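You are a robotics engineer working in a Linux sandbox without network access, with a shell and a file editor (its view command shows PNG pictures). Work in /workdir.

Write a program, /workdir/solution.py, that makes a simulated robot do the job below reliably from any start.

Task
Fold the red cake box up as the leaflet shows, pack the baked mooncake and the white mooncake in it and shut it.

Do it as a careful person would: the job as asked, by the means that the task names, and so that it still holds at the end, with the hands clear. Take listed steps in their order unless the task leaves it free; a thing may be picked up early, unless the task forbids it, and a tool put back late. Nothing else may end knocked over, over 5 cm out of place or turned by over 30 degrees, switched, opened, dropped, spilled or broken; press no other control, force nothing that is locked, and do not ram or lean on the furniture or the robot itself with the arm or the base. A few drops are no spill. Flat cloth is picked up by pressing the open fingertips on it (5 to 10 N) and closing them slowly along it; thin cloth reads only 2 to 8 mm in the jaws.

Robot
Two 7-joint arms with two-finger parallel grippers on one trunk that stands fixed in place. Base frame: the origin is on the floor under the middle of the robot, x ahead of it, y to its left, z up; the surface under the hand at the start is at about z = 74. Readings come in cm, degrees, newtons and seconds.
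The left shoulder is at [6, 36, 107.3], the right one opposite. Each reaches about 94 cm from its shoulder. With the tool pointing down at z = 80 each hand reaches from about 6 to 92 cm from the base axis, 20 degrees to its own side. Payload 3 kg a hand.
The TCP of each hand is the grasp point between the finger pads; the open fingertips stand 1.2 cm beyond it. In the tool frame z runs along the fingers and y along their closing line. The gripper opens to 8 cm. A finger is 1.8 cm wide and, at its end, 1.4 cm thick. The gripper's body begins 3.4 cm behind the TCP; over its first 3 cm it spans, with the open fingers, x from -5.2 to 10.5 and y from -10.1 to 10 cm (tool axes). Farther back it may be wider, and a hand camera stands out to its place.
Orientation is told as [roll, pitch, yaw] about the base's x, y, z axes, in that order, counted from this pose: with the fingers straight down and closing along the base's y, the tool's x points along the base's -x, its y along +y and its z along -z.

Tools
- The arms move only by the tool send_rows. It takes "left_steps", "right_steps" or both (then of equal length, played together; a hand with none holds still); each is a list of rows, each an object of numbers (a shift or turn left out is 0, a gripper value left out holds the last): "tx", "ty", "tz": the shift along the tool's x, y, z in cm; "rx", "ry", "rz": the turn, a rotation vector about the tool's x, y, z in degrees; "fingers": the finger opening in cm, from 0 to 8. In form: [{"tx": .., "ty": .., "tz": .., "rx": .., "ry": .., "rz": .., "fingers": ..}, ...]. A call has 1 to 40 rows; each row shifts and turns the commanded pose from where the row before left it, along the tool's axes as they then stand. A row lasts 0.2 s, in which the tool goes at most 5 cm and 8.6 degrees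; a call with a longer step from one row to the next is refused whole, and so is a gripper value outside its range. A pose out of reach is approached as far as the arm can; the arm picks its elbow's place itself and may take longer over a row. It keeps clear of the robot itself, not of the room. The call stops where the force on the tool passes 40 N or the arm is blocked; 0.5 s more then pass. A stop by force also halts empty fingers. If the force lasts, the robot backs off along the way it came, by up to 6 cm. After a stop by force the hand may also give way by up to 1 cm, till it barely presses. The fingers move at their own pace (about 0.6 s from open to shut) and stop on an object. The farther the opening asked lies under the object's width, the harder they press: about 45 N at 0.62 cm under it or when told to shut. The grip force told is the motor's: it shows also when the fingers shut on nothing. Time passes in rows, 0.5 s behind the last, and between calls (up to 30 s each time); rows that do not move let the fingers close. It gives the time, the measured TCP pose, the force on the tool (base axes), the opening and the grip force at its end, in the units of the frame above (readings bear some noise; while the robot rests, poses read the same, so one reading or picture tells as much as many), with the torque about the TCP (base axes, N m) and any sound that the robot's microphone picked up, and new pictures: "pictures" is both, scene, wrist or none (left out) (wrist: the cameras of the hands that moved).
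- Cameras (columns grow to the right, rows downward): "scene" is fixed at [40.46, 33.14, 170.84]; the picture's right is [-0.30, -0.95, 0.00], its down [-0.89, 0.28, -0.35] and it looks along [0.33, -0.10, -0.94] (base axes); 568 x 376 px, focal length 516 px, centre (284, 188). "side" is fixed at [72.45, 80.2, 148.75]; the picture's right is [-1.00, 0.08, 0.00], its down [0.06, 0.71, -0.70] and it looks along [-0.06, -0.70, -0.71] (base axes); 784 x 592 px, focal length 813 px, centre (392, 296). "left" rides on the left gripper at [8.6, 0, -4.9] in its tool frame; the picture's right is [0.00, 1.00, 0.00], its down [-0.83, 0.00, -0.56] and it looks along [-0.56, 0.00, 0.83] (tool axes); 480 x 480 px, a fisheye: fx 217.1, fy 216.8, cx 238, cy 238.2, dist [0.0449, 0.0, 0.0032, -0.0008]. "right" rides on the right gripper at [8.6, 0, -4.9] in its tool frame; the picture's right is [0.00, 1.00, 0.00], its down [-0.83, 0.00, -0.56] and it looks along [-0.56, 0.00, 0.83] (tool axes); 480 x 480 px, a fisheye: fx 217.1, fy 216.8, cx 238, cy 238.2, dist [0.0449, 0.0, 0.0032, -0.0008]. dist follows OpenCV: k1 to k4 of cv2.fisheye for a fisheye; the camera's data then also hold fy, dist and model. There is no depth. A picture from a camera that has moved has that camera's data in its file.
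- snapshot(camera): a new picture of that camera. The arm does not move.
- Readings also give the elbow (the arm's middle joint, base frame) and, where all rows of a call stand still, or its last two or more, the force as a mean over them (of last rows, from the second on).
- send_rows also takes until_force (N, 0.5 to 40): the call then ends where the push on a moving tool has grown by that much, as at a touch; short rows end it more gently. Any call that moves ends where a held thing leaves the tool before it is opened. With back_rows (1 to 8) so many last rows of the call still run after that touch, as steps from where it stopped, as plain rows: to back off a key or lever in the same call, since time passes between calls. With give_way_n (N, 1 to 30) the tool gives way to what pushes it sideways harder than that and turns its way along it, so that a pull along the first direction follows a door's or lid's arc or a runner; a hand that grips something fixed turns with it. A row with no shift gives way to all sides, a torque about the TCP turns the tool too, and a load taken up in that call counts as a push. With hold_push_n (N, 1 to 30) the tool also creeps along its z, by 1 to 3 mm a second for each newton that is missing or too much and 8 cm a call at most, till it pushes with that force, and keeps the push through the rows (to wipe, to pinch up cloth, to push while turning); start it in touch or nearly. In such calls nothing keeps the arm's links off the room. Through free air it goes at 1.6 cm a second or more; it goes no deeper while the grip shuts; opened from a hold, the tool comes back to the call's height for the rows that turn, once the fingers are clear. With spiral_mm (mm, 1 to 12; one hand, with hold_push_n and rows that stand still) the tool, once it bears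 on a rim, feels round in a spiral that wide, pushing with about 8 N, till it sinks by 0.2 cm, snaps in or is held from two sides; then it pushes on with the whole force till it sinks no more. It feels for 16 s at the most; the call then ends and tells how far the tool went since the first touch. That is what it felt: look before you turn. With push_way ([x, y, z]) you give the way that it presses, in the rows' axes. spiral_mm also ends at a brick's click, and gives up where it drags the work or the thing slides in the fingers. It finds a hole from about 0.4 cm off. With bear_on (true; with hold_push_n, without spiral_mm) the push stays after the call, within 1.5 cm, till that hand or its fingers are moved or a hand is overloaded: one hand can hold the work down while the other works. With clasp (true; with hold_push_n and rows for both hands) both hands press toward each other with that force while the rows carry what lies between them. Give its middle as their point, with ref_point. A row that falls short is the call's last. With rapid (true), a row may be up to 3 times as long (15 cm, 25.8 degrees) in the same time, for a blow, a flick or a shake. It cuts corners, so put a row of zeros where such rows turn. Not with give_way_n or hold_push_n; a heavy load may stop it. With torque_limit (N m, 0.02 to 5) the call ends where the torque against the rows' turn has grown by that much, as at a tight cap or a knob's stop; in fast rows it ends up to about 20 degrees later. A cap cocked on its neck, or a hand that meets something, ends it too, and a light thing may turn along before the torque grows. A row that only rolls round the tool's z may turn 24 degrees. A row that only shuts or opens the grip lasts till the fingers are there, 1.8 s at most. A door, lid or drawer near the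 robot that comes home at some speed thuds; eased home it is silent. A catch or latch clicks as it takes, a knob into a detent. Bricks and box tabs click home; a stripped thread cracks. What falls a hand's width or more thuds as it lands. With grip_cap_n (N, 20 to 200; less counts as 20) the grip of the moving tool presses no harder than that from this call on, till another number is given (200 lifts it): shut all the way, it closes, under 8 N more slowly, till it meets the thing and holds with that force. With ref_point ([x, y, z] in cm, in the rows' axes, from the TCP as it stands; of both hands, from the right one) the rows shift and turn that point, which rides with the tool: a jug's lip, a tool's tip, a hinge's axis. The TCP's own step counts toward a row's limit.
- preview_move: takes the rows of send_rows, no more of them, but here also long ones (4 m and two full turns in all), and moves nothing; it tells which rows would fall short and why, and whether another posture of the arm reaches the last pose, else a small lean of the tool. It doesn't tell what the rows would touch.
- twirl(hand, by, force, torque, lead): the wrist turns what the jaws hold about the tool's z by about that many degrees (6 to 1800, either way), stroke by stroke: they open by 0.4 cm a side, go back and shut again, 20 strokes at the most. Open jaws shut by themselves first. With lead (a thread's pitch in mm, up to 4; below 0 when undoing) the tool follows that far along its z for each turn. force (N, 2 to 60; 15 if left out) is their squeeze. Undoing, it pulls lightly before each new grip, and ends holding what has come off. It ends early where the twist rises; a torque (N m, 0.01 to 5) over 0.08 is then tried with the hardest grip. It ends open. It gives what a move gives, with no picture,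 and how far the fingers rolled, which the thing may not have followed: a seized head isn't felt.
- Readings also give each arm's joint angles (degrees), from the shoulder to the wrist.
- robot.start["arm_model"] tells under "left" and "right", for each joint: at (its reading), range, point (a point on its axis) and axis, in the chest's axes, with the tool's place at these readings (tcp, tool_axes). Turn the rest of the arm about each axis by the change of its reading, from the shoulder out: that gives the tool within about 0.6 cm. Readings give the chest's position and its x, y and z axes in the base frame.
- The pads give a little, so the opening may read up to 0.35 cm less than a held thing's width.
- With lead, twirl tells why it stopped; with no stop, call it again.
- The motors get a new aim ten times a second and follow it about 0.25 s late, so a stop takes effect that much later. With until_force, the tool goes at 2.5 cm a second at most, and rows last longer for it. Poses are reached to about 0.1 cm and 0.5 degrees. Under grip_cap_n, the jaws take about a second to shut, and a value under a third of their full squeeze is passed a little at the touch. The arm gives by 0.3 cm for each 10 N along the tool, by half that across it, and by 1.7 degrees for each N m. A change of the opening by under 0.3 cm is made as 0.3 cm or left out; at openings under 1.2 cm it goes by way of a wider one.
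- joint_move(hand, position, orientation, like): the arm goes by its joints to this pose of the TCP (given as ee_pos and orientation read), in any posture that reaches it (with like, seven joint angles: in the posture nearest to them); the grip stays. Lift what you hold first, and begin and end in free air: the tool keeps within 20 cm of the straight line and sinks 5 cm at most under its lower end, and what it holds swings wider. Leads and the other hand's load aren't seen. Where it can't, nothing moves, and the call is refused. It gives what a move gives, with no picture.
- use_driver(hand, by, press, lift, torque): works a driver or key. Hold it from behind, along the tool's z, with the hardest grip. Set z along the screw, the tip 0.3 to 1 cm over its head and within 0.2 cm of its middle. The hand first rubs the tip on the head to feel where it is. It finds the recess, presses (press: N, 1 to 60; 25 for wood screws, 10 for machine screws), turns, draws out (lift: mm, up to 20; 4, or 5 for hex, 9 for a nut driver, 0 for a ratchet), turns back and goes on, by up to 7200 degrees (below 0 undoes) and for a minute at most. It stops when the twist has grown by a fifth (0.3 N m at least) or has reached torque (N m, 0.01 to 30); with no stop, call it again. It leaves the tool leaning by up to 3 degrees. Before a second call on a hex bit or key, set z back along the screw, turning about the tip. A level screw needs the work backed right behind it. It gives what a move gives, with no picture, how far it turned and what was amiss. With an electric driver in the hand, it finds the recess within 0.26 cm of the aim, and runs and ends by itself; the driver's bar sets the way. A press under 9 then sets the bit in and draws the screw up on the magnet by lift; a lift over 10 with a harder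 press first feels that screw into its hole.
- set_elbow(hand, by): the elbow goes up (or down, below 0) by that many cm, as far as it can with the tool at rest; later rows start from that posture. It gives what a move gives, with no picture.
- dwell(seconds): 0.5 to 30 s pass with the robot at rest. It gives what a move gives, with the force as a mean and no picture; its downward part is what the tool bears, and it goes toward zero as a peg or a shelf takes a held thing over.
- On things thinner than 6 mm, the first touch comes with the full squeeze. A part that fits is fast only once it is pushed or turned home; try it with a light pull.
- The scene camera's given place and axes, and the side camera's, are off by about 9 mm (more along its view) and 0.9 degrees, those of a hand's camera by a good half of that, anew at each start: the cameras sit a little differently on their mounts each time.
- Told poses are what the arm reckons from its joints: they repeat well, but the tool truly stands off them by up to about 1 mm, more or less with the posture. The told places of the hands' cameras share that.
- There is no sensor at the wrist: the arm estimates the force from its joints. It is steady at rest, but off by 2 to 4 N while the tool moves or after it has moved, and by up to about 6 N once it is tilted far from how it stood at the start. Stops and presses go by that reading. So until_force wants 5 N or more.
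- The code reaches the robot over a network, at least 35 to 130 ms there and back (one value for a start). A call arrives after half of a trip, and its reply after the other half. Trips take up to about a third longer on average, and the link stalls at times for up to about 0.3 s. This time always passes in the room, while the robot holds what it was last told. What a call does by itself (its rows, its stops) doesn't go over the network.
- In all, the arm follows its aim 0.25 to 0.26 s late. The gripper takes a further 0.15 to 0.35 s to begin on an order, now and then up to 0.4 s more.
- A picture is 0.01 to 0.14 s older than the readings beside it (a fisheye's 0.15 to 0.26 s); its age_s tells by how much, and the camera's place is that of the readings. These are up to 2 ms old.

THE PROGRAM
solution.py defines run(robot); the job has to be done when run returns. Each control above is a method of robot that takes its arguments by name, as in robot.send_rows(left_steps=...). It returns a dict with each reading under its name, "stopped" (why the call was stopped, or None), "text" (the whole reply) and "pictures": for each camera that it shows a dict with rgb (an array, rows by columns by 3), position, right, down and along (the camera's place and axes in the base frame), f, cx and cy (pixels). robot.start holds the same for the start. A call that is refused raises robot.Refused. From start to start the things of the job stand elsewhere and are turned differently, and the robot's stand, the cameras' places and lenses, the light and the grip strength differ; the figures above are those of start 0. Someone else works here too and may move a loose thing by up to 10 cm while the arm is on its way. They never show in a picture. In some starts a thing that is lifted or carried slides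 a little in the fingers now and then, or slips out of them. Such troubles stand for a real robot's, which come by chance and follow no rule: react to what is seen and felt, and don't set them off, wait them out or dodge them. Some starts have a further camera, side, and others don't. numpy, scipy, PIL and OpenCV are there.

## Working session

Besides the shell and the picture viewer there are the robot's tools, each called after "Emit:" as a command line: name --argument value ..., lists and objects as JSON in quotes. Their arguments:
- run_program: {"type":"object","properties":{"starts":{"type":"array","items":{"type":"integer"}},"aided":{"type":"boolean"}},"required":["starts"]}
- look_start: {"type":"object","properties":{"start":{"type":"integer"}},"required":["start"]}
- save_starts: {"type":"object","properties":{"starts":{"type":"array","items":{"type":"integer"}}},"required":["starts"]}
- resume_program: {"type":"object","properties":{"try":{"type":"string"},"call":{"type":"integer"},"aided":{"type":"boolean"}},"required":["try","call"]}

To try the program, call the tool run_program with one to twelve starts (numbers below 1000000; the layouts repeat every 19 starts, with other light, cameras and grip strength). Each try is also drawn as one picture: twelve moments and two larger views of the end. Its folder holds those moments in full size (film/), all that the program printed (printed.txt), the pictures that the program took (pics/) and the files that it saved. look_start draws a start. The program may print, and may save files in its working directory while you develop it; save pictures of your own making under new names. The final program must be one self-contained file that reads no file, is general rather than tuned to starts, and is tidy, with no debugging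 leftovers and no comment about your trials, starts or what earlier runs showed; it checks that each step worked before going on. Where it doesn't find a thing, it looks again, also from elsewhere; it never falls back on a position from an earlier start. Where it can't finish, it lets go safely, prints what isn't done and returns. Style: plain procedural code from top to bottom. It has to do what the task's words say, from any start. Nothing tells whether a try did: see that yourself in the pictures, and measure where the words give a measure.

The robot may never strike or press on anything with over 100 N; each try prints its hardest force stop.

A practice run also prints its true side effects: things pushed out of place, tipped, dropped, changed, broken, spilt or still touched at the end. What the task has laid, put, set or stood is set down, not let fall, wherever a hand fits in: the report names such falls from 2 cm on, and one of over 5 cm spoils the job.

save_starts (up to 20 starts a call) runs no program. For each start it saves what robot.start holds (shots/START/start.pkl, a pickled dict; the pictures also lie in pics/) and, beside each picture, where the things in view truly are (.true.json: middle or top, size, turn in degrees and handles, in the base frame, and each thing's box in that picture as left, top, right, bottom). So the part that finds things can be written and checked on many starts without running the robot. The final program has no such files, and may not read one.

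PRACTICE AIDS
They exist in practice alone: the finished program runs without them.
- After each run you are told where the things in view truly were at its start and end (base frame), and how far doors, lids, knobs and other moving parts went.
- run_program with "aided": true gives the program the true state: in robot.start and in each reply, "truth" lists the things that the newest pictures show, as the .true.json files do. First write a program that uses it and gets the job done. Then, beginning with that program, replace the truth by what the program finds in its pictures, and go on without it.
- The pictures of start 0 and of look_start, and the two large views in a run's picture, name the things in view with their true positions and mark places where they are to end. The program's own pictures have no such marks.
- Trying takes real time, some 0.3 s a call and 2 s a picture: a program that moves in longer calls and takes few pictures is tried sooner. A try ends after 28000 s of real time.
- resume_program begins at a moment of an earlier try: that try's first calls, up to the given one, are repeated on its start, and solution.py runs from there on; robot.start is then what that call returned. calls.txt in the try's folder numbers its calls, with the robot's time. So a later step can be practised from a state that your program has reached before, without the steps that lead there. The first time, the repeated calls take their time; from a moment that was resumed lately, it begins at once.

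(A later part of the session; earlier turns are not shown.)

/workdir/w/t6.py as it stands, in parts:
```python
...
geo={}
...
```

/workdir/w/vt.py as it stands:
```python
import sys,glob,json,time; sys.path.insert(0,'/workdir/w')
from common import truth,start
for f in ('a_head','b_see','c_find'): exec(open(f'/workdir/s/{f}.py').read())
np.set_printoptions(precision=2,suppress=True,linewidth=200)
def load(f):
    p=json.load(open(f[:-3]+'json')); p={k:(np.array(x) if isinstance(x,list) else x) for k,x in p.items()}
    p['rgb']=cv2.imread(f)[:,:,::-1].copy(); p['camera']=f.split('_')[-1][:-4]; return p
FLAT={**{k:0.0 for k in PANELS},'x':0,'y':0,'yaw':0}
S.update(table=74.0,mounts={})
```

```bash
cd /workdir
for r in 013 016 017 018 020 026; do echo "== $r"; cut -c1-200 runs/${r}_start13/printed.txt | head -34; done
```

```text
== 013
hold t10 |r -1.96 -0.35 1.79 F -3 -0 11 w8.0 |box 0.0 0.0 0.1 y94 t0  
drag 10.2 t14 |r -1.26 9.84 1.79 F -2 -3 10 w8.0 |box 0.6 7.0 0.1 y95 t0  
holdB t18 |r -14.71 -9.76 1.68 F -4 2 21 w8.0 |box 0.0 0.0 0.2 y95 t0  
under t22 |l -3.43 14.30 -1.78 F -3 11 1 w3.0 |r -14.71 -9.76 1.68 F -3 2 21 w8.0 |box 0.0 0.0 0.2 y95 t0  
R 20 t25 |l -3.39 12.85 6.50 F 2 5 -1 w3.0 |r -14.66 -9.83 1.70 F -3 0 21 w8.0 |box 0.0 -0.6 2.7 y94 t17 llw=15 ls=17 rs=9 
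R 45 t27 |l -3.50 7.57 14.68 F 0 2 -1 w3.0 |r -14.64 -9.85 1.72 F -3 -1 23 w8.0 |box 0.1 -2.5 6.1 y94 t43 bw=-1 llw=40 ls=43 l=1 rs=8 
R 64 t29 |l -3.54 1.82 18.85 F -0 2 -1 w3.0 |r -14.64 -9.85 1.73 F -3 -0 25 w8.0 |box 0.1 -5.0 7.9 y94 t63 bw=-2 llw=59 ls=63 l=2 rbe=1 rs=6 
  ! left stopped in row 19 (left hand): the force on the tool passed its limit at 43 N (the readings are from after the stop); the commanded pose is now the measured one [ 0.03 -0.02  1.79] [ 1.44 -1.
back t34 |l -3.47 13.81 0.80 F -1 2 1 w3.1 |r -14.62 -9.92 1.70 F -0 -2 5 w8.0 |box 0.1 -0.7 3.1 y94 t20 llw=20 ls=20 l=-1 rbe=1 rs=1 stopped in row 19 (left hand): the force on the tool passed its li
  ! right None [ 0.1  -0.13  0.54] [-0.2  0.4  0. ] 
released t36 |l -3.49 13.82 0.82 F -1 4 2 w3.0 |r -14.62 -10.91 5.12 F -1 1 -1 w8.0 |box 0.1 -0.3 0.7 y95 t3 lbe=-1 llw=20 ls=21 rbe=1 rs=1 
hold floor t40 |l -3.54 14.15 0.82 F 1 2 -2 w3.0 |r 0.07 -4.75 1.63 F -4 1 14 w8.0 |box -0.0 -0.3 0.2 y95 t1 lbe=-1 llw=20 ls=22 rbe=1 rs=9 
A 45 t44 |l 0.04 12.99 2.77 F -0 7 -1 w6.0 |r 0.04 -5.08 1.60 F -4 -8 14 w8.0 |box 0.0 -0.8 0.1 y94 t0 lbe=-1 llw=20 ls=22 rbe=1 rs=33 
A 90 t46 |l -0.02 10.15 4.09 F 0 4 -0 w6.0 |r 0.05 -5.05 1.60 F -3 -6 14 w8.0 |box 0.0 -0.8 0.1 y94 t0 lbe=-1 llw=20 ls=22 rbe=1 rs=74 
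A 135 t48 |l 0.10 7.84 3.52 F 0 4 2 w6.0 |r 0.05 -5.04 1.60 F -4 -7 14 w8.0 |box 0.0 -0.8 0.1 y94 t0 lbe=-1 llw=20 ls=22 rbe=1 rs=122 
A 165 t50 |l 0.12 6.98 2.80 F -5 12 15 w6.1 |r 0.05 -5.04 1.60 F -2 -7 13 w8.0 |box 0.0 -0.8 0.1 y94 t0 lbe=-1 llw=20 ls=22 rbe=-19 rfe=-19 rs=144 
at B t52 |l 0.17 6.74 2.69 F -2 4 12 w6.0 |r 0.02 -15.57 1.77 F -1 -0 0 w6.0 |box 0.0 -1.0 0.1 y94 t0 lbe=-1 llw=20 ls=22 rbe=-23 rfe=-23 rs=146 
B 45 t54 |l 0.20 6.83 2.67 F -1 5 11 w6.0 |r 0.03 -13.14 3.02 F -3 -9 6 w6.0 |box 0.1 -0.9 0.1 y95 t0 lbe=-1 llw=20 ls=52 rbe=-25 rfe=-24 rs=147 
B 90 t56 |l 0.20 6.82 2.65 F -1 5 12 w6.0 |r 0.00 -10.08 4.25 F -0 -3 -0 w6.0 |box 0.1 -0.9 0.1 y95 t0 lbe=-1 llw=20 ls=102 rbe=-26 rfe=-26 rs=147 
B 135 t59 |l 0.19 6.81 2.64 F -1 4 11 w6.0 |r 0.05 -7.99 3.55 F 1 -9 3 w6.0 |box 0.1 -0.9 0.1 y95 t0 lbe=-3 lfe=-3 llw=20 ls=138 rbe=-28 rfe=-27 rs=148 
B 165 t61 |l 0.20 6.84 2.63 F -0 5 10 w6.0 |r 0.10 -7.55 3.06 F -6 -18 27 w6.0 |box 0.1 -0.8 0.1 y95 t0 lbe=-21 lfe=-21 llw=20 ls=147 rbe=-28 rfe=-28 rs=148 
open t64 |l -0.02 11.48 3.81 F -0 0 0 w6.0 |r -0.03 -11.52 3.72 F 0 1 -0 w6.0 |box 0.1 -0.1 0.2 y95 t0 lbe=-9 lfe=-9 llw=20 ls=81 rbe=-13 rfe=-13 rs=88 
up t65 |l -0.12 11.48 13.78 F 0 -0 -2 w6.0 |r -0.02 -11.50 13.73 F -1 1 -1 w6.0 |box 0.1 -0.1 0.2 y95 t0 lbe=-9 lfe=-9 llw=20 ls=81 rbe=-13 rfe=-13 rs=88 
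== 016
hold t73 |l -0.27 11.53 13.82 F -1 -1 -0 w6.0 |r 0.10 -9.27 3.26 F -4 -1 10 w0.3 |box -0.1 0.0 0.2 y95 t0 lbe=-9 lfe=-9 llw=20 ls=76 rbe=-13 rfe=-13 rs=88 
30 t77 |l 11.47 8.11 3.05 F 1 1 -1 w0.0 |r 0.15 -9.31 3.22 F -1 -1 10 w0.3 |box 0.0 0.0 0.2 y95 t0 lbe=-9 lfe=-9 llw=20 ls=77 rbe=-13 rfe=28 rs=88 
90 t79 |l 8.37 5.49 4.09 F 1 -0 -2 w0.0 |r 0.15 -9.31 3.22 F -1 -1 10 w0.3 |box -0.0 -0.1 0.2 y96 t0 lbe=-9 lfe=-9 llw=20 ls=77 rbe=-13 rfe=82 rs=91 
160 t81 |l 3.81 6.74 4.14 F -1 -0 0 w0.0 |r 0.09 -9.24 3.19 F -4 1 9 w0.3 |box -0.1 0.0 0.2 y95 t0 fw=1 lbe=-9 lfe=-9 llw=20 ls=76 rbe=-13 rfe=158 rs=78 
rest t84 |l 9.64 6.21 7.61 F -0 1 -0 w0.0 |r 0.13 -9.26 3.18 F -2 -0 8 w0.3 |box 0.0 0.0 0.2 y95 t0 fw=1 lbe=-9 lfe=-9 llw=20 ls=76 rbe=-13 rfe=86 rs=77 
30 t88 |l -11.40 8.13 2.99 F -1 1 -1 w0.0 |r 0.16 -9.26 3.15 F -2 -0 10 w0.3 |box 0.0 0.0 0.2 y95 t0 fw=1 lbe=-9 lfe=-9 llw=20 ls=77 rbe=27 rfe=86 rs=85 
90 t90 |l -8.31 5.50 4.04 F -1 -0 -1 w0.0 |r 0.17 -9.25 3.15 F -0 -1 11 w0.3 |box 0.1 -0.0 0.1 y95 t0 fw=1 lbe=-9 lfe=-9 llw=20 ls=76 rbe=81 rfe=86 rs=92 
160 t92 |l -3.65 6.70 4.18 F -1 0 -0 w0.0 |r 0.17 -9.25 3.15 F 0 -1 11 w0.3 |box 0.1 -0.0 0.1 y95 t0 fw=1 lbe=-9 lfe=-9 llw=20 ls=76 rbe=157 rfe=86 rs=77 
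rest t94 |l -9.66 6.14 7.69 F -1 -0 -2 w0.0 |r 0.17 -9.26 3.14 F -0 -2 10 w0.3 |box 0.0 0.0 0.1 y95 t0 fw=1 lbe=-9 lfe=-9 llw=20 ls=77 rbe=80 rfe=86 rs=76 
free t97 |l -9.61 6.12 7.67 F -0 -0 -2 w0.0 |r 0.19 -10.24 7.42 F 0 -0 -1 w3.6 |box 0.1 -0.0 0.2 y95 t0 fw=1 lbe=-9 lfe=-9 llw=20 ls=77 rbe=80 rfe=86 rs=76 
hold t105 |l 0.19 9.13 3.29 F -1 1 6 w0.3 |r 0.06 -10.23 7.54 F -0 1 0 w3.6 |box 0.2 -0.3 0.2 y95 t0 fw=1 lbe=-9 lfe=-9 llw=20 ls=77 rbe=80 rfe=86 rs=77 
30 t110 |l 0.20 9.13 3.28 F 1 -1 5 w0.3 |r 11.53 -8.09 3.03 F -0 -1 -1 w0.0 |box 0.2 -0.3 0.2 y95 t0 lbe=-9 lfe=30 llw=20 ls=86 rbe=80 rfe=86 rs=77 
90 t112 |l 0.16 9.14 3.28 F -1 1 7 w0.3 |r 8.40 -5.55 4.03 F 1 1 -0 w0.0 |box -0.0 -0.3 0.2 y95 t0 lbe=-9 lfe=85 llw=20 ls=90 rbe=80 rfe=86 rs=77 
160 t114 |l 0.13 9.09 3.26 F -1 0 8 w0.3 |r 3.76 -6.65 4.17 F -1 0 0 w0.0 |box -0.0 -0.3 0.1 y95 t0 lbe=-9 lfe=153 llw=20 ls=73 rbe=80 rfe=86 rs=77 
rest t116 |l 0.17 9.10 3.26 F -0 -1 4 w0.3 |r 9.72 -6.16 7.62 F 0 -1 -0 w0.0 |box 0.1 -0.3 0.2 y95 t0 lbe=-9 lfe=78 llw=20 ls=72 rbe=80 rfe=86 rs=77 
30 t120 |l 0.17 9.15 3.26 F -1 -1 5 w0.3 |r -11.43 -8.06 2.96 F -1 -0 -0 w0.0 |box 0.1 -0.3 0.2 y95 t0 lbe=29 lfe=78 llw=20 ls=86 rbe=80 rfe=86 rs=77 
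90 t122 |l 0.18 9.14 3.25 F -1 -1 6 w0.3 |r -8.40 -5.43 4.04 F -1 -0 -0 w0.0 |box 0.2 -0.3 0.2 y95 t0 lbe=81 lfe=78 llw=20 ls=88 rbe=80 rfe=86 rs=77 
160 t124 |l 0.18 9.14 3.25 F -1 0 6 w0.3 |r -3.73 -6.65 4.17 F -2 1 -1 w0.0 |box 0.2 -0.3 0.1 y95 t0 lbe=151 lfe=78 llw=20 ls=74 rbe=80 rfe=86 rs=77 
rest t127 |l 0.13 9.14 3.24 F -1 1 6 w0.3 |r -9.63 -6.09 7.64 F 1 -0 -0 w0.0 |box 0.1 -0.3 0.2 y95 t0 lbe=77 lfe=78 llw=20 ls=72 rbe=80 rfe=86 rs=77 
free t129 |l 0.19 10.06 7.63 F 0 -1 -0 w3.6 |r -9.61 -6.11 7.63 F 1 -0 -0 w0.0 |box 0.1 -0.3 0.2 y95 t0 lbe=77 lfe=78 llw=20 ls=72 rbe=80 rfe=86 rs=77 
up t130 |l 0.20 10.13 13.60 F -0 -1 -2 w3.6 |r -9.70 -6.15 13.72 F -0 1 0 w0.0 |box 0.1 -0.3 0.2 y95 t0 lbe=77 lfe=78 llw=20 ls=72 rbe=80 rfe=86 rs=77 
== 017
[ 49.9 -24.9  74. ] [1.   0.09 0.  ]
grip t139 |l 1.54 26.31 17.61 F -0 0 -1 w3.6 |r -4.12 -8.73 3.32 F 0 1 1 w0.3 |box 0.1 -0.1 0.2 y95 t0 lbe=77 lfe=78 llw=20 ls=88 rbe=80 rfe=86 rs=77 
slid t143 |l 20.47 0.89 17.62 F 0 0 -1 w3.6 |r -4.18 -8.85 3.34 F -1 1 4 w0.3 |box 0.0 0.0 0.2 y-180 t0 lbe=77 lfe=78 llw=20 ls=88 rbe=80 rfe=86 rs=77 
pressed t144 |l 20.48 0.90 17.60 F 0 0 -1 w3.6 |r -4.14 -8.87 3.33 F 1 3 12 w0.3 |box 0.0 0.0 0.2 y-180 t0 lbe=77 lfe=78 llw=20 ls=88 rbe=80 rfe=86 rs=77 
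under t151 |l 18.97 3.07 -2.75 F 1 1 -2 w3.0 |r -4.15 -8.94 3.34 F -0 0 11 w0.3 |box -0.0 -0.1 0.2 y-180 t0 lbe=77 lfe=78 llw=20 ls=88 rbe=80 rfe=86 rs=77 
(16.5, 0, 40, 3) t152 |l 18.57 3.02 -0.07 F 5 2 -1 w2.9 |r -4.19 -8.96 3.32 F -2 -0 10 w0.3 |box -0.1 -0.1 0.2 y-180 t0 fw=9 iw=5 lbe=77 lfe=78 llw=20 ls=88 rbe=80 rfe=86 rs=77 wt=6 
(15.2, 2.6, 40, 3) t154 |l 17.24 3.02 2.59 F 2 1 -2 w3.0 |r -4.22 -8.97 3.32 F -2 -0 10 w0.3 |box -0.1 -0.1 0.2 y-179 t0 fw=19 iw=11 lbe=77 lfe=78 llw=20 ls=88 rbe=80 rfe=86 rs=77 wt=12 
(13.3, 4.7, 40, 3) t156 |l 15.36 3.02 4.71 F 3 0 -0 w3.0 |r -4.23 -8.98 3.31 F -2 -0 11 w0.3 |box -0.2 -0.1 0.2 y-179 t0 fw=37 iw=10 lbe=77 lfe=83 llw=20 ls=87 rbe=80 rfe=86 rs=77 wt=11 
(10.1, 6.3, 40, 3) t157 |l 12.10 2.99 6.27 F 2 -1 -1 w3.0 |r -4.23 -8.96 3.31 F -2 -0 10 w0.3 |box -0.2 0.0 0.2 y-179 t0 fw=67 iw=5 lbe=77 lfe=87 llw=20 ls=88 rbe=80 rfe=86 rs=77 wt=7 
(7.3, 6.3, 40, 3) t159 |l 9.24 3.01 6.37 F 2 -1 1 w3.0 |r -4.23 -8.96 3.31 F -2 -0 10 w0.3 |box -0.2 0.0 0.1 y-179 t0 fw=90 iw=5 lbe=77 lfe=90 llw=20 ls=88 rbe=80 rfe=90 rs=77 wt=6 
(4.5, 6.0, 40, 3) t160 |l 6.74 2.95 6.06 F 9 2 2 w2.9 |r -4.48 -9.03 3.31 F -6 -2 10 w0.3 |box -0.7 0.0 0.2 y-177 t0 fw=92 iw=9 lbe=77 lfe=112 llw=20 ls=87 rbe=80 rfe=98 rs=79 wt=40 
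(3.6, 5.2, 38, 4.05) t162 |l 6.33 2.92 5.49 F 13 4 13 w4.0 |r -4.49 -9.02 3.30 F -6 -1 10 w0.3 |box -0.8 0.0 0.1 y-177 t0 fw=92 iw=17 lbe=77 lfe=115 llw=20 ls=87 rbe=80 rfe=99 rs=82 wt=55 
(3.4, 4.5, 32, 4.0) t163 |l 5.89 2.81 5.26 F 7 1 15 w4.1 |r -4.49 -9.01 3.30 F -6 -1 10 w0.3 |box -0.8 0.0 0.1 y-177 t0 fw=91 iw=39 lbe=77 lfe=109 llw=20 ls=88 rbe=80 rfe=98 rs=83 wt=54 
free t166 |l 5.66 2.91 4.80 F 1 -2 5 w4.1 |r -14.04 -9.22 13.51 F 1 0 -1 w3.6 |box -0.8 0.0 0.1 y-177 t0 fw=91 iw=38 lbe=77 lfe=92 llw=20 ls=88 rbe=80 rfe=96 rs=86 wt=67 
(3.5, 3.7, 24, 3.6) t168 |l 5.51 2.97 4.35 F -1 -0 4 w3.6 |r -14.02 -9.25 13.47 F 1 0 -1 w3.6 |box -0.8 0.0 0.1 y-177 t0 fw=90 iw=36 lbe=77 lfe=91 llw=20 ls=89 rbe=80 rfe=92 rs=89 wt=88 
(4.0, 2.8, 15, 2.9) t169 |l 5.50 3.00 3.89 F -1 1 3 w2.9 |r -14.02 -9.25 13.47 F 1 -0 -0 w3.6 |box -0.3 0.1 0.1 y-177 t0 fw=88 iw=41 lbe=77 lfe=90 llw=20 ls=90 rbe=80 rfe=90 rs=90 wt=97 
(4.8, 2.2, 7, 2.0) t170 |l 5.79 2.98 3.52 F -1 -0 5 w1.9 |r -14.02 -9.25 13.48 F 1 0 -1 w3.6 |box -0.3 0.3 0.1 y-180 t0 fw=89 iw=61 lbe=77 lfe=90 llw=20 ls=90 rbe=80 rfe=90 rs=90 wt=98 
(5.5, 2.0, 0, 1.3) t172 |l 5.88 2.96 3.70 F -4 1 6 w1.9 |r -14.02 -9.25 13.48 F 1 0 -1 w3.6 |box 0.0 0.3 0.2 y180 t0 bw=1 fw=89 iw=62 lbe=77 lfe=90 llw=20 ls=90 rbe=80 rfe=90 rs=90 wt=97 
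pinch t173 |l 6.00 2.95 3.62 F -4 1 6 w1.9 |r -14.02 -9.25 13.48 F 1 0 -1 w3.6 |box 0.0 0.3 0.2 y180 t0 bw=1 fw=89 iw=63 lbe=77 lfe=90 llw=20 ls=90 rbe=80 rfe=90 rs=90 wt=96 
let go t176 |l 6.19 3.00 8.12 F -1 1 -1 w3.5 |r -14.03 -9.27 13.46 F 1 -0 -1 w3.6 |box -0.2 0.3 0.2 y-180 t0 fw=59 iw=37 lbe=76 lfe=83 llw=20 ls=82 rbe=80 rfe=87 rs=88 wt=61 
== 018
start t168 |l 6.43 2.66 4.35 F -1 -0 4 w3.6 g1 |r -13.67 -8.54 13.48 F 1 0 -1 w3.6 g0 |box 0.0 0.0 0.1 y-177 t0 fw=90 iw=36 lbe=77 lfe=91 llw=20 ls=89 rbe=80 rfe=92 rs=89 wt=88 
(3.2, 3.0, 15, 3.7) t170 |l 5.42 2.98 3.59 F 0 1 3 w3.6 g2 |r -13.67 -8.55 13.49 F 1 0 -1 w3.6 g0 |box 0.0 0.1 0.1 y-177 t0 fw=88 iw=35 lbe=77 lfe=90 llw=20 ls=90 rbe=80 rfe=90 rs=90 wt=96 
(3.4, 2.0, 7, 3.45) t171 |l 5.34 3.01 2.89 F -2 0 3 w3.4 g1 |r -13.67 -8.54 13.48 F 1 0 -0 w3.6 g0 |box 0.0 0.1 0.1 y-177 t0 fw=88 iw=46 lbe=77 lfe=90 llw=20 ls=90 rbe=80 rfe=90 rs=90 wt=97 
(3.9, 1.3, 0, 2.9) t173 |l 5.48 3.00 2.32 F -0 1 3 w2.8 g2 |r -13.67 -8.55 13.49 F 1 1 -0 w3.6 g0 |box 0.0 0.1 0.1 y-177 t0 fw=89 iw=59 lbe=77 lfe=90 llw=20 ls=90 rbe=80 rfe=90 rs=90 wt=97 
(4.3, 1.1, 0, 2.5) t174 |l 5.58 2.97 2.30 F -2 1 4 w2.5 g4 |r -13.67 -8.55 13.49 F 1 1 -1 w3.6 g0 |box -0.1 0.0 0.1 y-177 t0 fw=89 iw=65 lbe=77 lfe=90 llw=20 ls=90 rbe=80 rfe=90 rs=90 wt=95 
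(4.7, 1.1, 0, 2.1) t175 |l 5.73 3.00 2.27 F -3 1 4 w2.3 g11 |r -13.67 -8.54 13.49 F 1 1 -0 w3.6 g0 |box -0.1 0.0 0.1 y-177 t0 fw=89 iw=74 lbe=77 lfe=90 llw=20 ls=89 rbe=80 rfe=90 rs=90 wt=89 
  ! left stopped in row 3 (left hand): the held thing left the tool; the commanded pose is now the measured one [ 0.02  0.13 -0.08] [-0.7 -0.   0. ] stopped in row 3 (left hand): the held thing left t
(5.1, 1.1, 0, 1.7) t177 |l 6.07 2.98 2.22 F 1 1 0 w1.7 g0 |r -13.68 -8.55 13.48 F 1 1 -1 w3.6 g0 |box -0.2 0.0 0.2 y-177 t0 fw=90 iw=108 lbe=77 lfe=90 llw=20 ls=88 rbe=80 rfe=90 rs=89 wt=70 stopped in
(5.5, 1.1, 0, 1.3) t178 |l 6.20 3.04 2.34 F -0 0 0 w1.3 g0 |r -13.67 -8.55 13.48 F 1 0 -1 w3.6 g0 |box -0.2 0.0 0.2 y-177 t0 fw=90 iw=108 lbe=77 lfe=90 llw=20 ls=88 rbe=80 rfe=90 rs=89 wt=70 
pinch t180 |l 6.20 3.04 2.34 F -1 0 0 w0.9 g41 |r -13.67 -8.55 13.48 F 1 0 -1 w3.6 g0 |box -0.2 0.0 0.2 y-177 t0 fw=90 iw=107 lbe=76 lfe=90 llw=20 ls=88 rbe=80 rfe=90 rs=88 wt=73 
(5.7, 1.2, 6, 1.1) t182 |l 6.38 3.09 2.35 F -1 1 -1 w0.9 g41 |r -13.67 -8.55 13.48 F 1 0 -1 w3.6 g0 |box -0.2 0.1 0.8 y-177 t6 bw=-1 fw=90 iw=107 lbe=76 lfe=90 llw=20 ls=88 rbe=80 rfe=90 rs=88 wt=73 
(5.7, 1.3, 12, 1.1) t184 |l 6.50 3.11 2.34 F 0 1 -0 w0.9 g41 |r -13.67 -8.55 13.48 F 1 0 -1 w3.6 g0 |box -0.2 0.1 1.5 y-177 t11 bw=-1 fw=90 iw=107 lbe=76 lfe=90 llw=20 ls=88 rbe=80 rfe=90 rs=88 wt=73 
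(5.7, 1.1, 0, 1.1) t186 |l 6.27 3.06 2.32 F -0 1 -0 w0.9 g41 |r -13.67 -8.55 13.48 F 0 0 -1 w3.6 g0 |box -0.1 0.1 0.2 y-177 t0 fw=90 iw=107 lbe=76 lfe=90 llw=20 ls=88 rbe=80 rfe=90 rs=88 wt=73 
let go t188 |l 6.27 3.18 6.85 F -0 1 -0 w3.6 g0 |r -13.66 -8.55 13.49 F 0 0 -0 w3.6 g0 |box -0.1 0.2 0.2 y-177 t0 fw=90 iw=104 lbe=76 lfe=90 llw=20 ls=88 rbe=80 rfe=90 rs=88 wt=74 
== 020
start t190 |l 12.35 2.98 12.78 F -0 -0 -0 w3.6 g0 |r -13.56 -8.76 13.48 F 1 -0 -1 w3.6 g0 |box 0.0 0.0 0.2 y-177 t0 fw=90 iw=104 lbe=76 lfe=90 llw=20 ls=88 rbe=80 rs=88 wt=74 taken
    inner wall [49.5, -13.9, 76.8] [49.5, -13.8, 79.1] [[49.5, -13.9, 75.2]] 104.4
    wall top [49.5, -13.5, 79.0] [49.5, -13.2, 79.0] None 74.5
    front wall [49.5, -13.2, 76.6] [49.5, -13.2, 74.1] None 89.6
z 6.6 t193 |l 5.36 -0.04 6.62 F 0 -0 -1 w0.0 g30 |r -13.57 -8.74 13.48 F -0 0 -1 w3.6 g0 |box 0.0 0.0 0.2 y-177 t0 fw=90 iw=104 lbe=76 lfe=90 llw=20 ls=88 rbe=80 rs=88 wt=75 
z 6.3 t194 |l 5.34 -0.04 6.45 F 1 2 2 w0.0 g30 |r -13.56 -8.74 13.48 F -0 -0 -1 w3.6 g0 |box 0.0 0.0 0.2 y-177 t0 fw=90 iw=98 lbe=76 lfe=90 llw=20 ls=89 rbe=80 rs=89 wt=80 heard: click, click
z 6.1 t195 |l 5.31 -0.05 6.41 F 2 2 4 w0.0 g30 |r -13.56 -8.73 13.49 F -0 -0 -1 w3.6 g0 |box -0.0 -0.1 0.1 y-177 t0 fw=90 iw=98 lbe=76 lfe=90 llw=20 ls=89 rbe=80 rs=89 wt=80 
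z 5.9 t196 |l 5.26 -0.06 6.35 F 1 2 8 w0.0 g30 |r -13.56 -8.73 13.49 F -0 -0 -1 w3.6 g0 |box -0.0 -0.1 0.1 y-177 t0 fw=90 iw=98 lbe=76 lfe=90 llw=20 ls=89 rbe=80 rs=89 wt=80 
z 5.7 t198 |l 5.23 -0.05 6.32 F 1 2 10 w0.0 g30 |r -13.56 -8.72 13.49 F -0 -0 -1 w3.6 g0 |box -0.0 -0.1 0.1 y-177 t0 fw=90 iw=98 lbe=76 lfe=90 llw=20 ls=89 rbe=80 rs=89 wt=80 
z 5.5 t199 |l 5.21 -0.05 6.27 F 2 3 14 w0.0 g30 |r -13.56 -8.72 13.50 F -0 -0 -0 w3.6 g0 |box -0.0 -0.1 0.1 y-177 t0 fw=90 iw=98 lbe=76 lfe=91 llw=20 ls=89 rbe=80 rs=89 wt=81 
    inner wall [49.6, -14.0, 76.7] [49.6, -13.9, 79.1] [[49.6, -14.0, 75.1]] 98.1
    wall top [49.5, -13.6, 79.0] [49.5, -13.3, 78.9] None 80.9
    front wall [49.5, -13.2, 76.6] [49.5, -13.2, 74.1] None 90.5
up t200 |l 5.29 -0.05 7.50 F 1 1 -1 w0.0 g30 |r -13.56 -8.74 13.48 F -0 1 -1 w3.6 g0 |box -0.0 -0.1 0.2 y-177 t0 fw=90 iw=98 lbe=76 lfe=90 llw=20 ls=89 rbe=80 rs=89 wt=81 
    inner wall [49.6, -13.9, 76.7] [49.6, -13.8, 79.1] [[49.6, -13.9, 75.1]] 97.9
    wall top [49.5, -13.5, 79.0] [49.5, -13.2, 78.9] None 81.1
    front wall [49.5, -13.2, 76.6] [49.5, -13.2, 74.1] None 89.5
  ! left None [0.01 1.72 1.03] [  2.62  -7.61 -36.11] left hand out of reach, approached as far as the arm can: row 9 (row 9: the arm would meet the other arm; short by 0.3 cm and 6.0 degrees)
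Traceback (most recent call last):
  File "solution.py", line 282, in run
    travel('left', at(1.0, 0, 9), R, 8)
    ~~~~~~^^^^^^^^^^^^^^^^^^^^^^^^^^^^^
  File "solution.py", line 135, in travel
    raise Trouble('the %s hand could not get to its place' % hand)
<run_path>.Trouble: the left hand could not get to its place
== 026
  ! left None [ 0.03 -0.09 -0.6 ] [-0.03  0.1   0.19] 
 80 t271 |l -19.03 -9.94 2.93 F -1 0 -2 w2.5 g0 |r -18.00 13.78 8.82 F 1 -0 0 w5.0 g0 |box -0.3 0.0 0.2 y-90 t0 fw=90 iw=98 lbe=76 llw=99 ls=90 rbe=80 rlw=60 rs=89 wt=81 
     left [ 25  46  17 105  13  19 -66] elbow [ 30  22 123] wrist [48  1 95] swivel 12
     right [   7   18   -4  137   35   30 -119] elbow [ 23 -35 135] wrist [ 47 -34 104] swivel -1
hold lid t274 |l -18.04 -4.05 1.68 F 3 -3 10 w5.0 g0 |r -18.02 13.83 8.81 F -0 -1 0 w5.0 g0 |box -0.4 0.0 0.2 y-90 t0  
at B t276 |l -18.05 -4.05 1.68 F 1 -2 10 w5.0 g0 |r -18.93 13.81 1.96 F 1 -1 -0 w2.5 g0 |box -0.4 0.0 0.2 y-90 t0  
B 90 t278 |l -18.05 -4.04 1.68 F 0 -1 9 w5.0 g0 |r -18.95 9.46 3.30 F 1 2 0 w2.5 g0 |box -0.4 0.0 0.2 y-90 t0 rlw=88 
B 135 t279 |l -18.05 -4.04 1.68 F 0 -1 9 w5.0 g0 |r -18.93 7.60 2.75 F -1 4 2 w2.5 g0 |box -0.4 0.0 0.2 y-90 t0 rlw=137 
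B 175 t281 |l -18.05 -4.04 1.68 F -1 -1 8 w5.0 g0 |r -18.95 6.87 1.83 F 8 7 20 w2.5 g1 |box -0.4 0.0 0.2 y-90 t0 rlw=172 
B 80 t284 |l -18.05 -4.04 1.68 F -0 -1 8 w5.0 g0 |r -18.95 9.91 3.14 F 0 -1 0 w2.5 g0 |box -0.4 0.0 0.2 y-90 t0 rlw=92 
up t286 |l -17.99 -4.12 9.19 F 0 0 -1 w5.0 g0 |r -19.06 9.95 11.13 F 1 -0 0 w2.5 g0 |box -0.4 0.0 0.2 y-90 t0  
grip t296 |l -17.51 -26.15 13.06 F 1 0 -2 w5.0 g0 |r 0.05 -8.81 3.07 F 1 0 0 w0.3 g41 |box 0.1 -0.1 0.2 y-90 t0  
slid t300 |l -42.54 3.12 13.07 F 1 -1 -2 w5.0 g0 |r -0.18 -8.66 3.06 F -1 -1 2 w0.3 g41 |box -0.1 -0.1 0.2 y0 t0  
hold lid t307 |l -42.45 3.18 13.09 F -1 -1 -1 w5.0 g0 |r -13.23 -0.01 1.68 F -1 -6 22 w7.0 g0 |box 0.0 0.0 0.2 y0 t0  
     left [ 22  20   8 126   9  31 -68] elbow [ 23  28 134] wrist [ 47  13 107] swivel 3
     right [-13  30  26 140  12  10 -93] elbow [ 29 -38 131] wrist [ 43 -27  96] swivel 13
under t310 |l -28.27 -0.13 -1.00 F -6 -1 -1 w5.0 g0 |r -13.22 0.00 1.68 F -2 -6 22 w7.0 g0 |box 0.0 0.0 0.2 y0 t0  
F 45 t312 |l -27.56 0.06 2.17 F -5 2 -2 w5.0 g0 |r -13.05 0.12 1.73 F 1 -4 22 w7.0 g0 |box 0.1 0.1 0.2 y0 t0 l=4 lf=31 
F 90 t314 |l -25.37 -0.04 3.51 F -5 -1 -3 w5.0 g0 |r -13.04 0.12 1.78 F 3 -4 23 w7.0 g0 |box 0.1 0.1 0.1 y0 t0 l=7 lf=66 
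F 135 t316 |l -24.33 0.25 2.88 F -26 -2 0 w5.0 g0 |r -12.47 0.30 1.82 F 17 -1 22 w7.0 g0 |box 0.7 0.2 0.1 y0 t0 l=9 
F 155 t317 |l -23.60 0.22 2.10 F -25 -1 -2 w5.0 g0 |r -12.40 0.31 1.85 F 19 -2 21 w7.0 g0 |box 1.5 0.3 0.2 y0 t0 l=5 lf=68 
F 175 t318 |l -23.45 0.26 1.44 F -30 -3 5 w5.0 g0 |r -12.60 0.29 1.75 F 13 1 19 w7.0 g0 |box 1.7 0.3 0.2 y0 t0 l=2 lf=72 
  ! left stopped in row 8 (right hand): the force on the tool passed its limit at 40 N (the readings are from after the stop); the commanded pose is now the measured one [-0.01 -1.7  -0.4 ] [-0.04 -0.
F 80 t320 |l -23.88 -0.01 3.13 F -0 0 -1 w5.0 g0 |r -12.58 0.31 1.84 F 2 -0 6 w7.0 g0 |box 2.4 0.3 0.1 y0 t0 l=3 lf=61 stopped in row 8 (right hand): the force on the tool passed its limit at 40 N (th
     left [ 31  44  15 109  16  16 -64] elbow [ 29  20 125] wrist [44 -1 95] swivel 11
     right [-13  30  25 140  12  11 -93] elbow [ 28 -38 131] wrist [ 43 -28  96] swivel 13
  ! right None [ 0.37 -0.38  0.52] [-0.18  0.4  -0.29] 
up t322 |l -26.87 0.04 11.13 F -0 -2 -1 w5.0 g0 |r -9.65 0.37 9.75 F -1 -1 -0 w7.0 g0 |box 3.4 0.3 0.2 y0 t0 lf=39 
```

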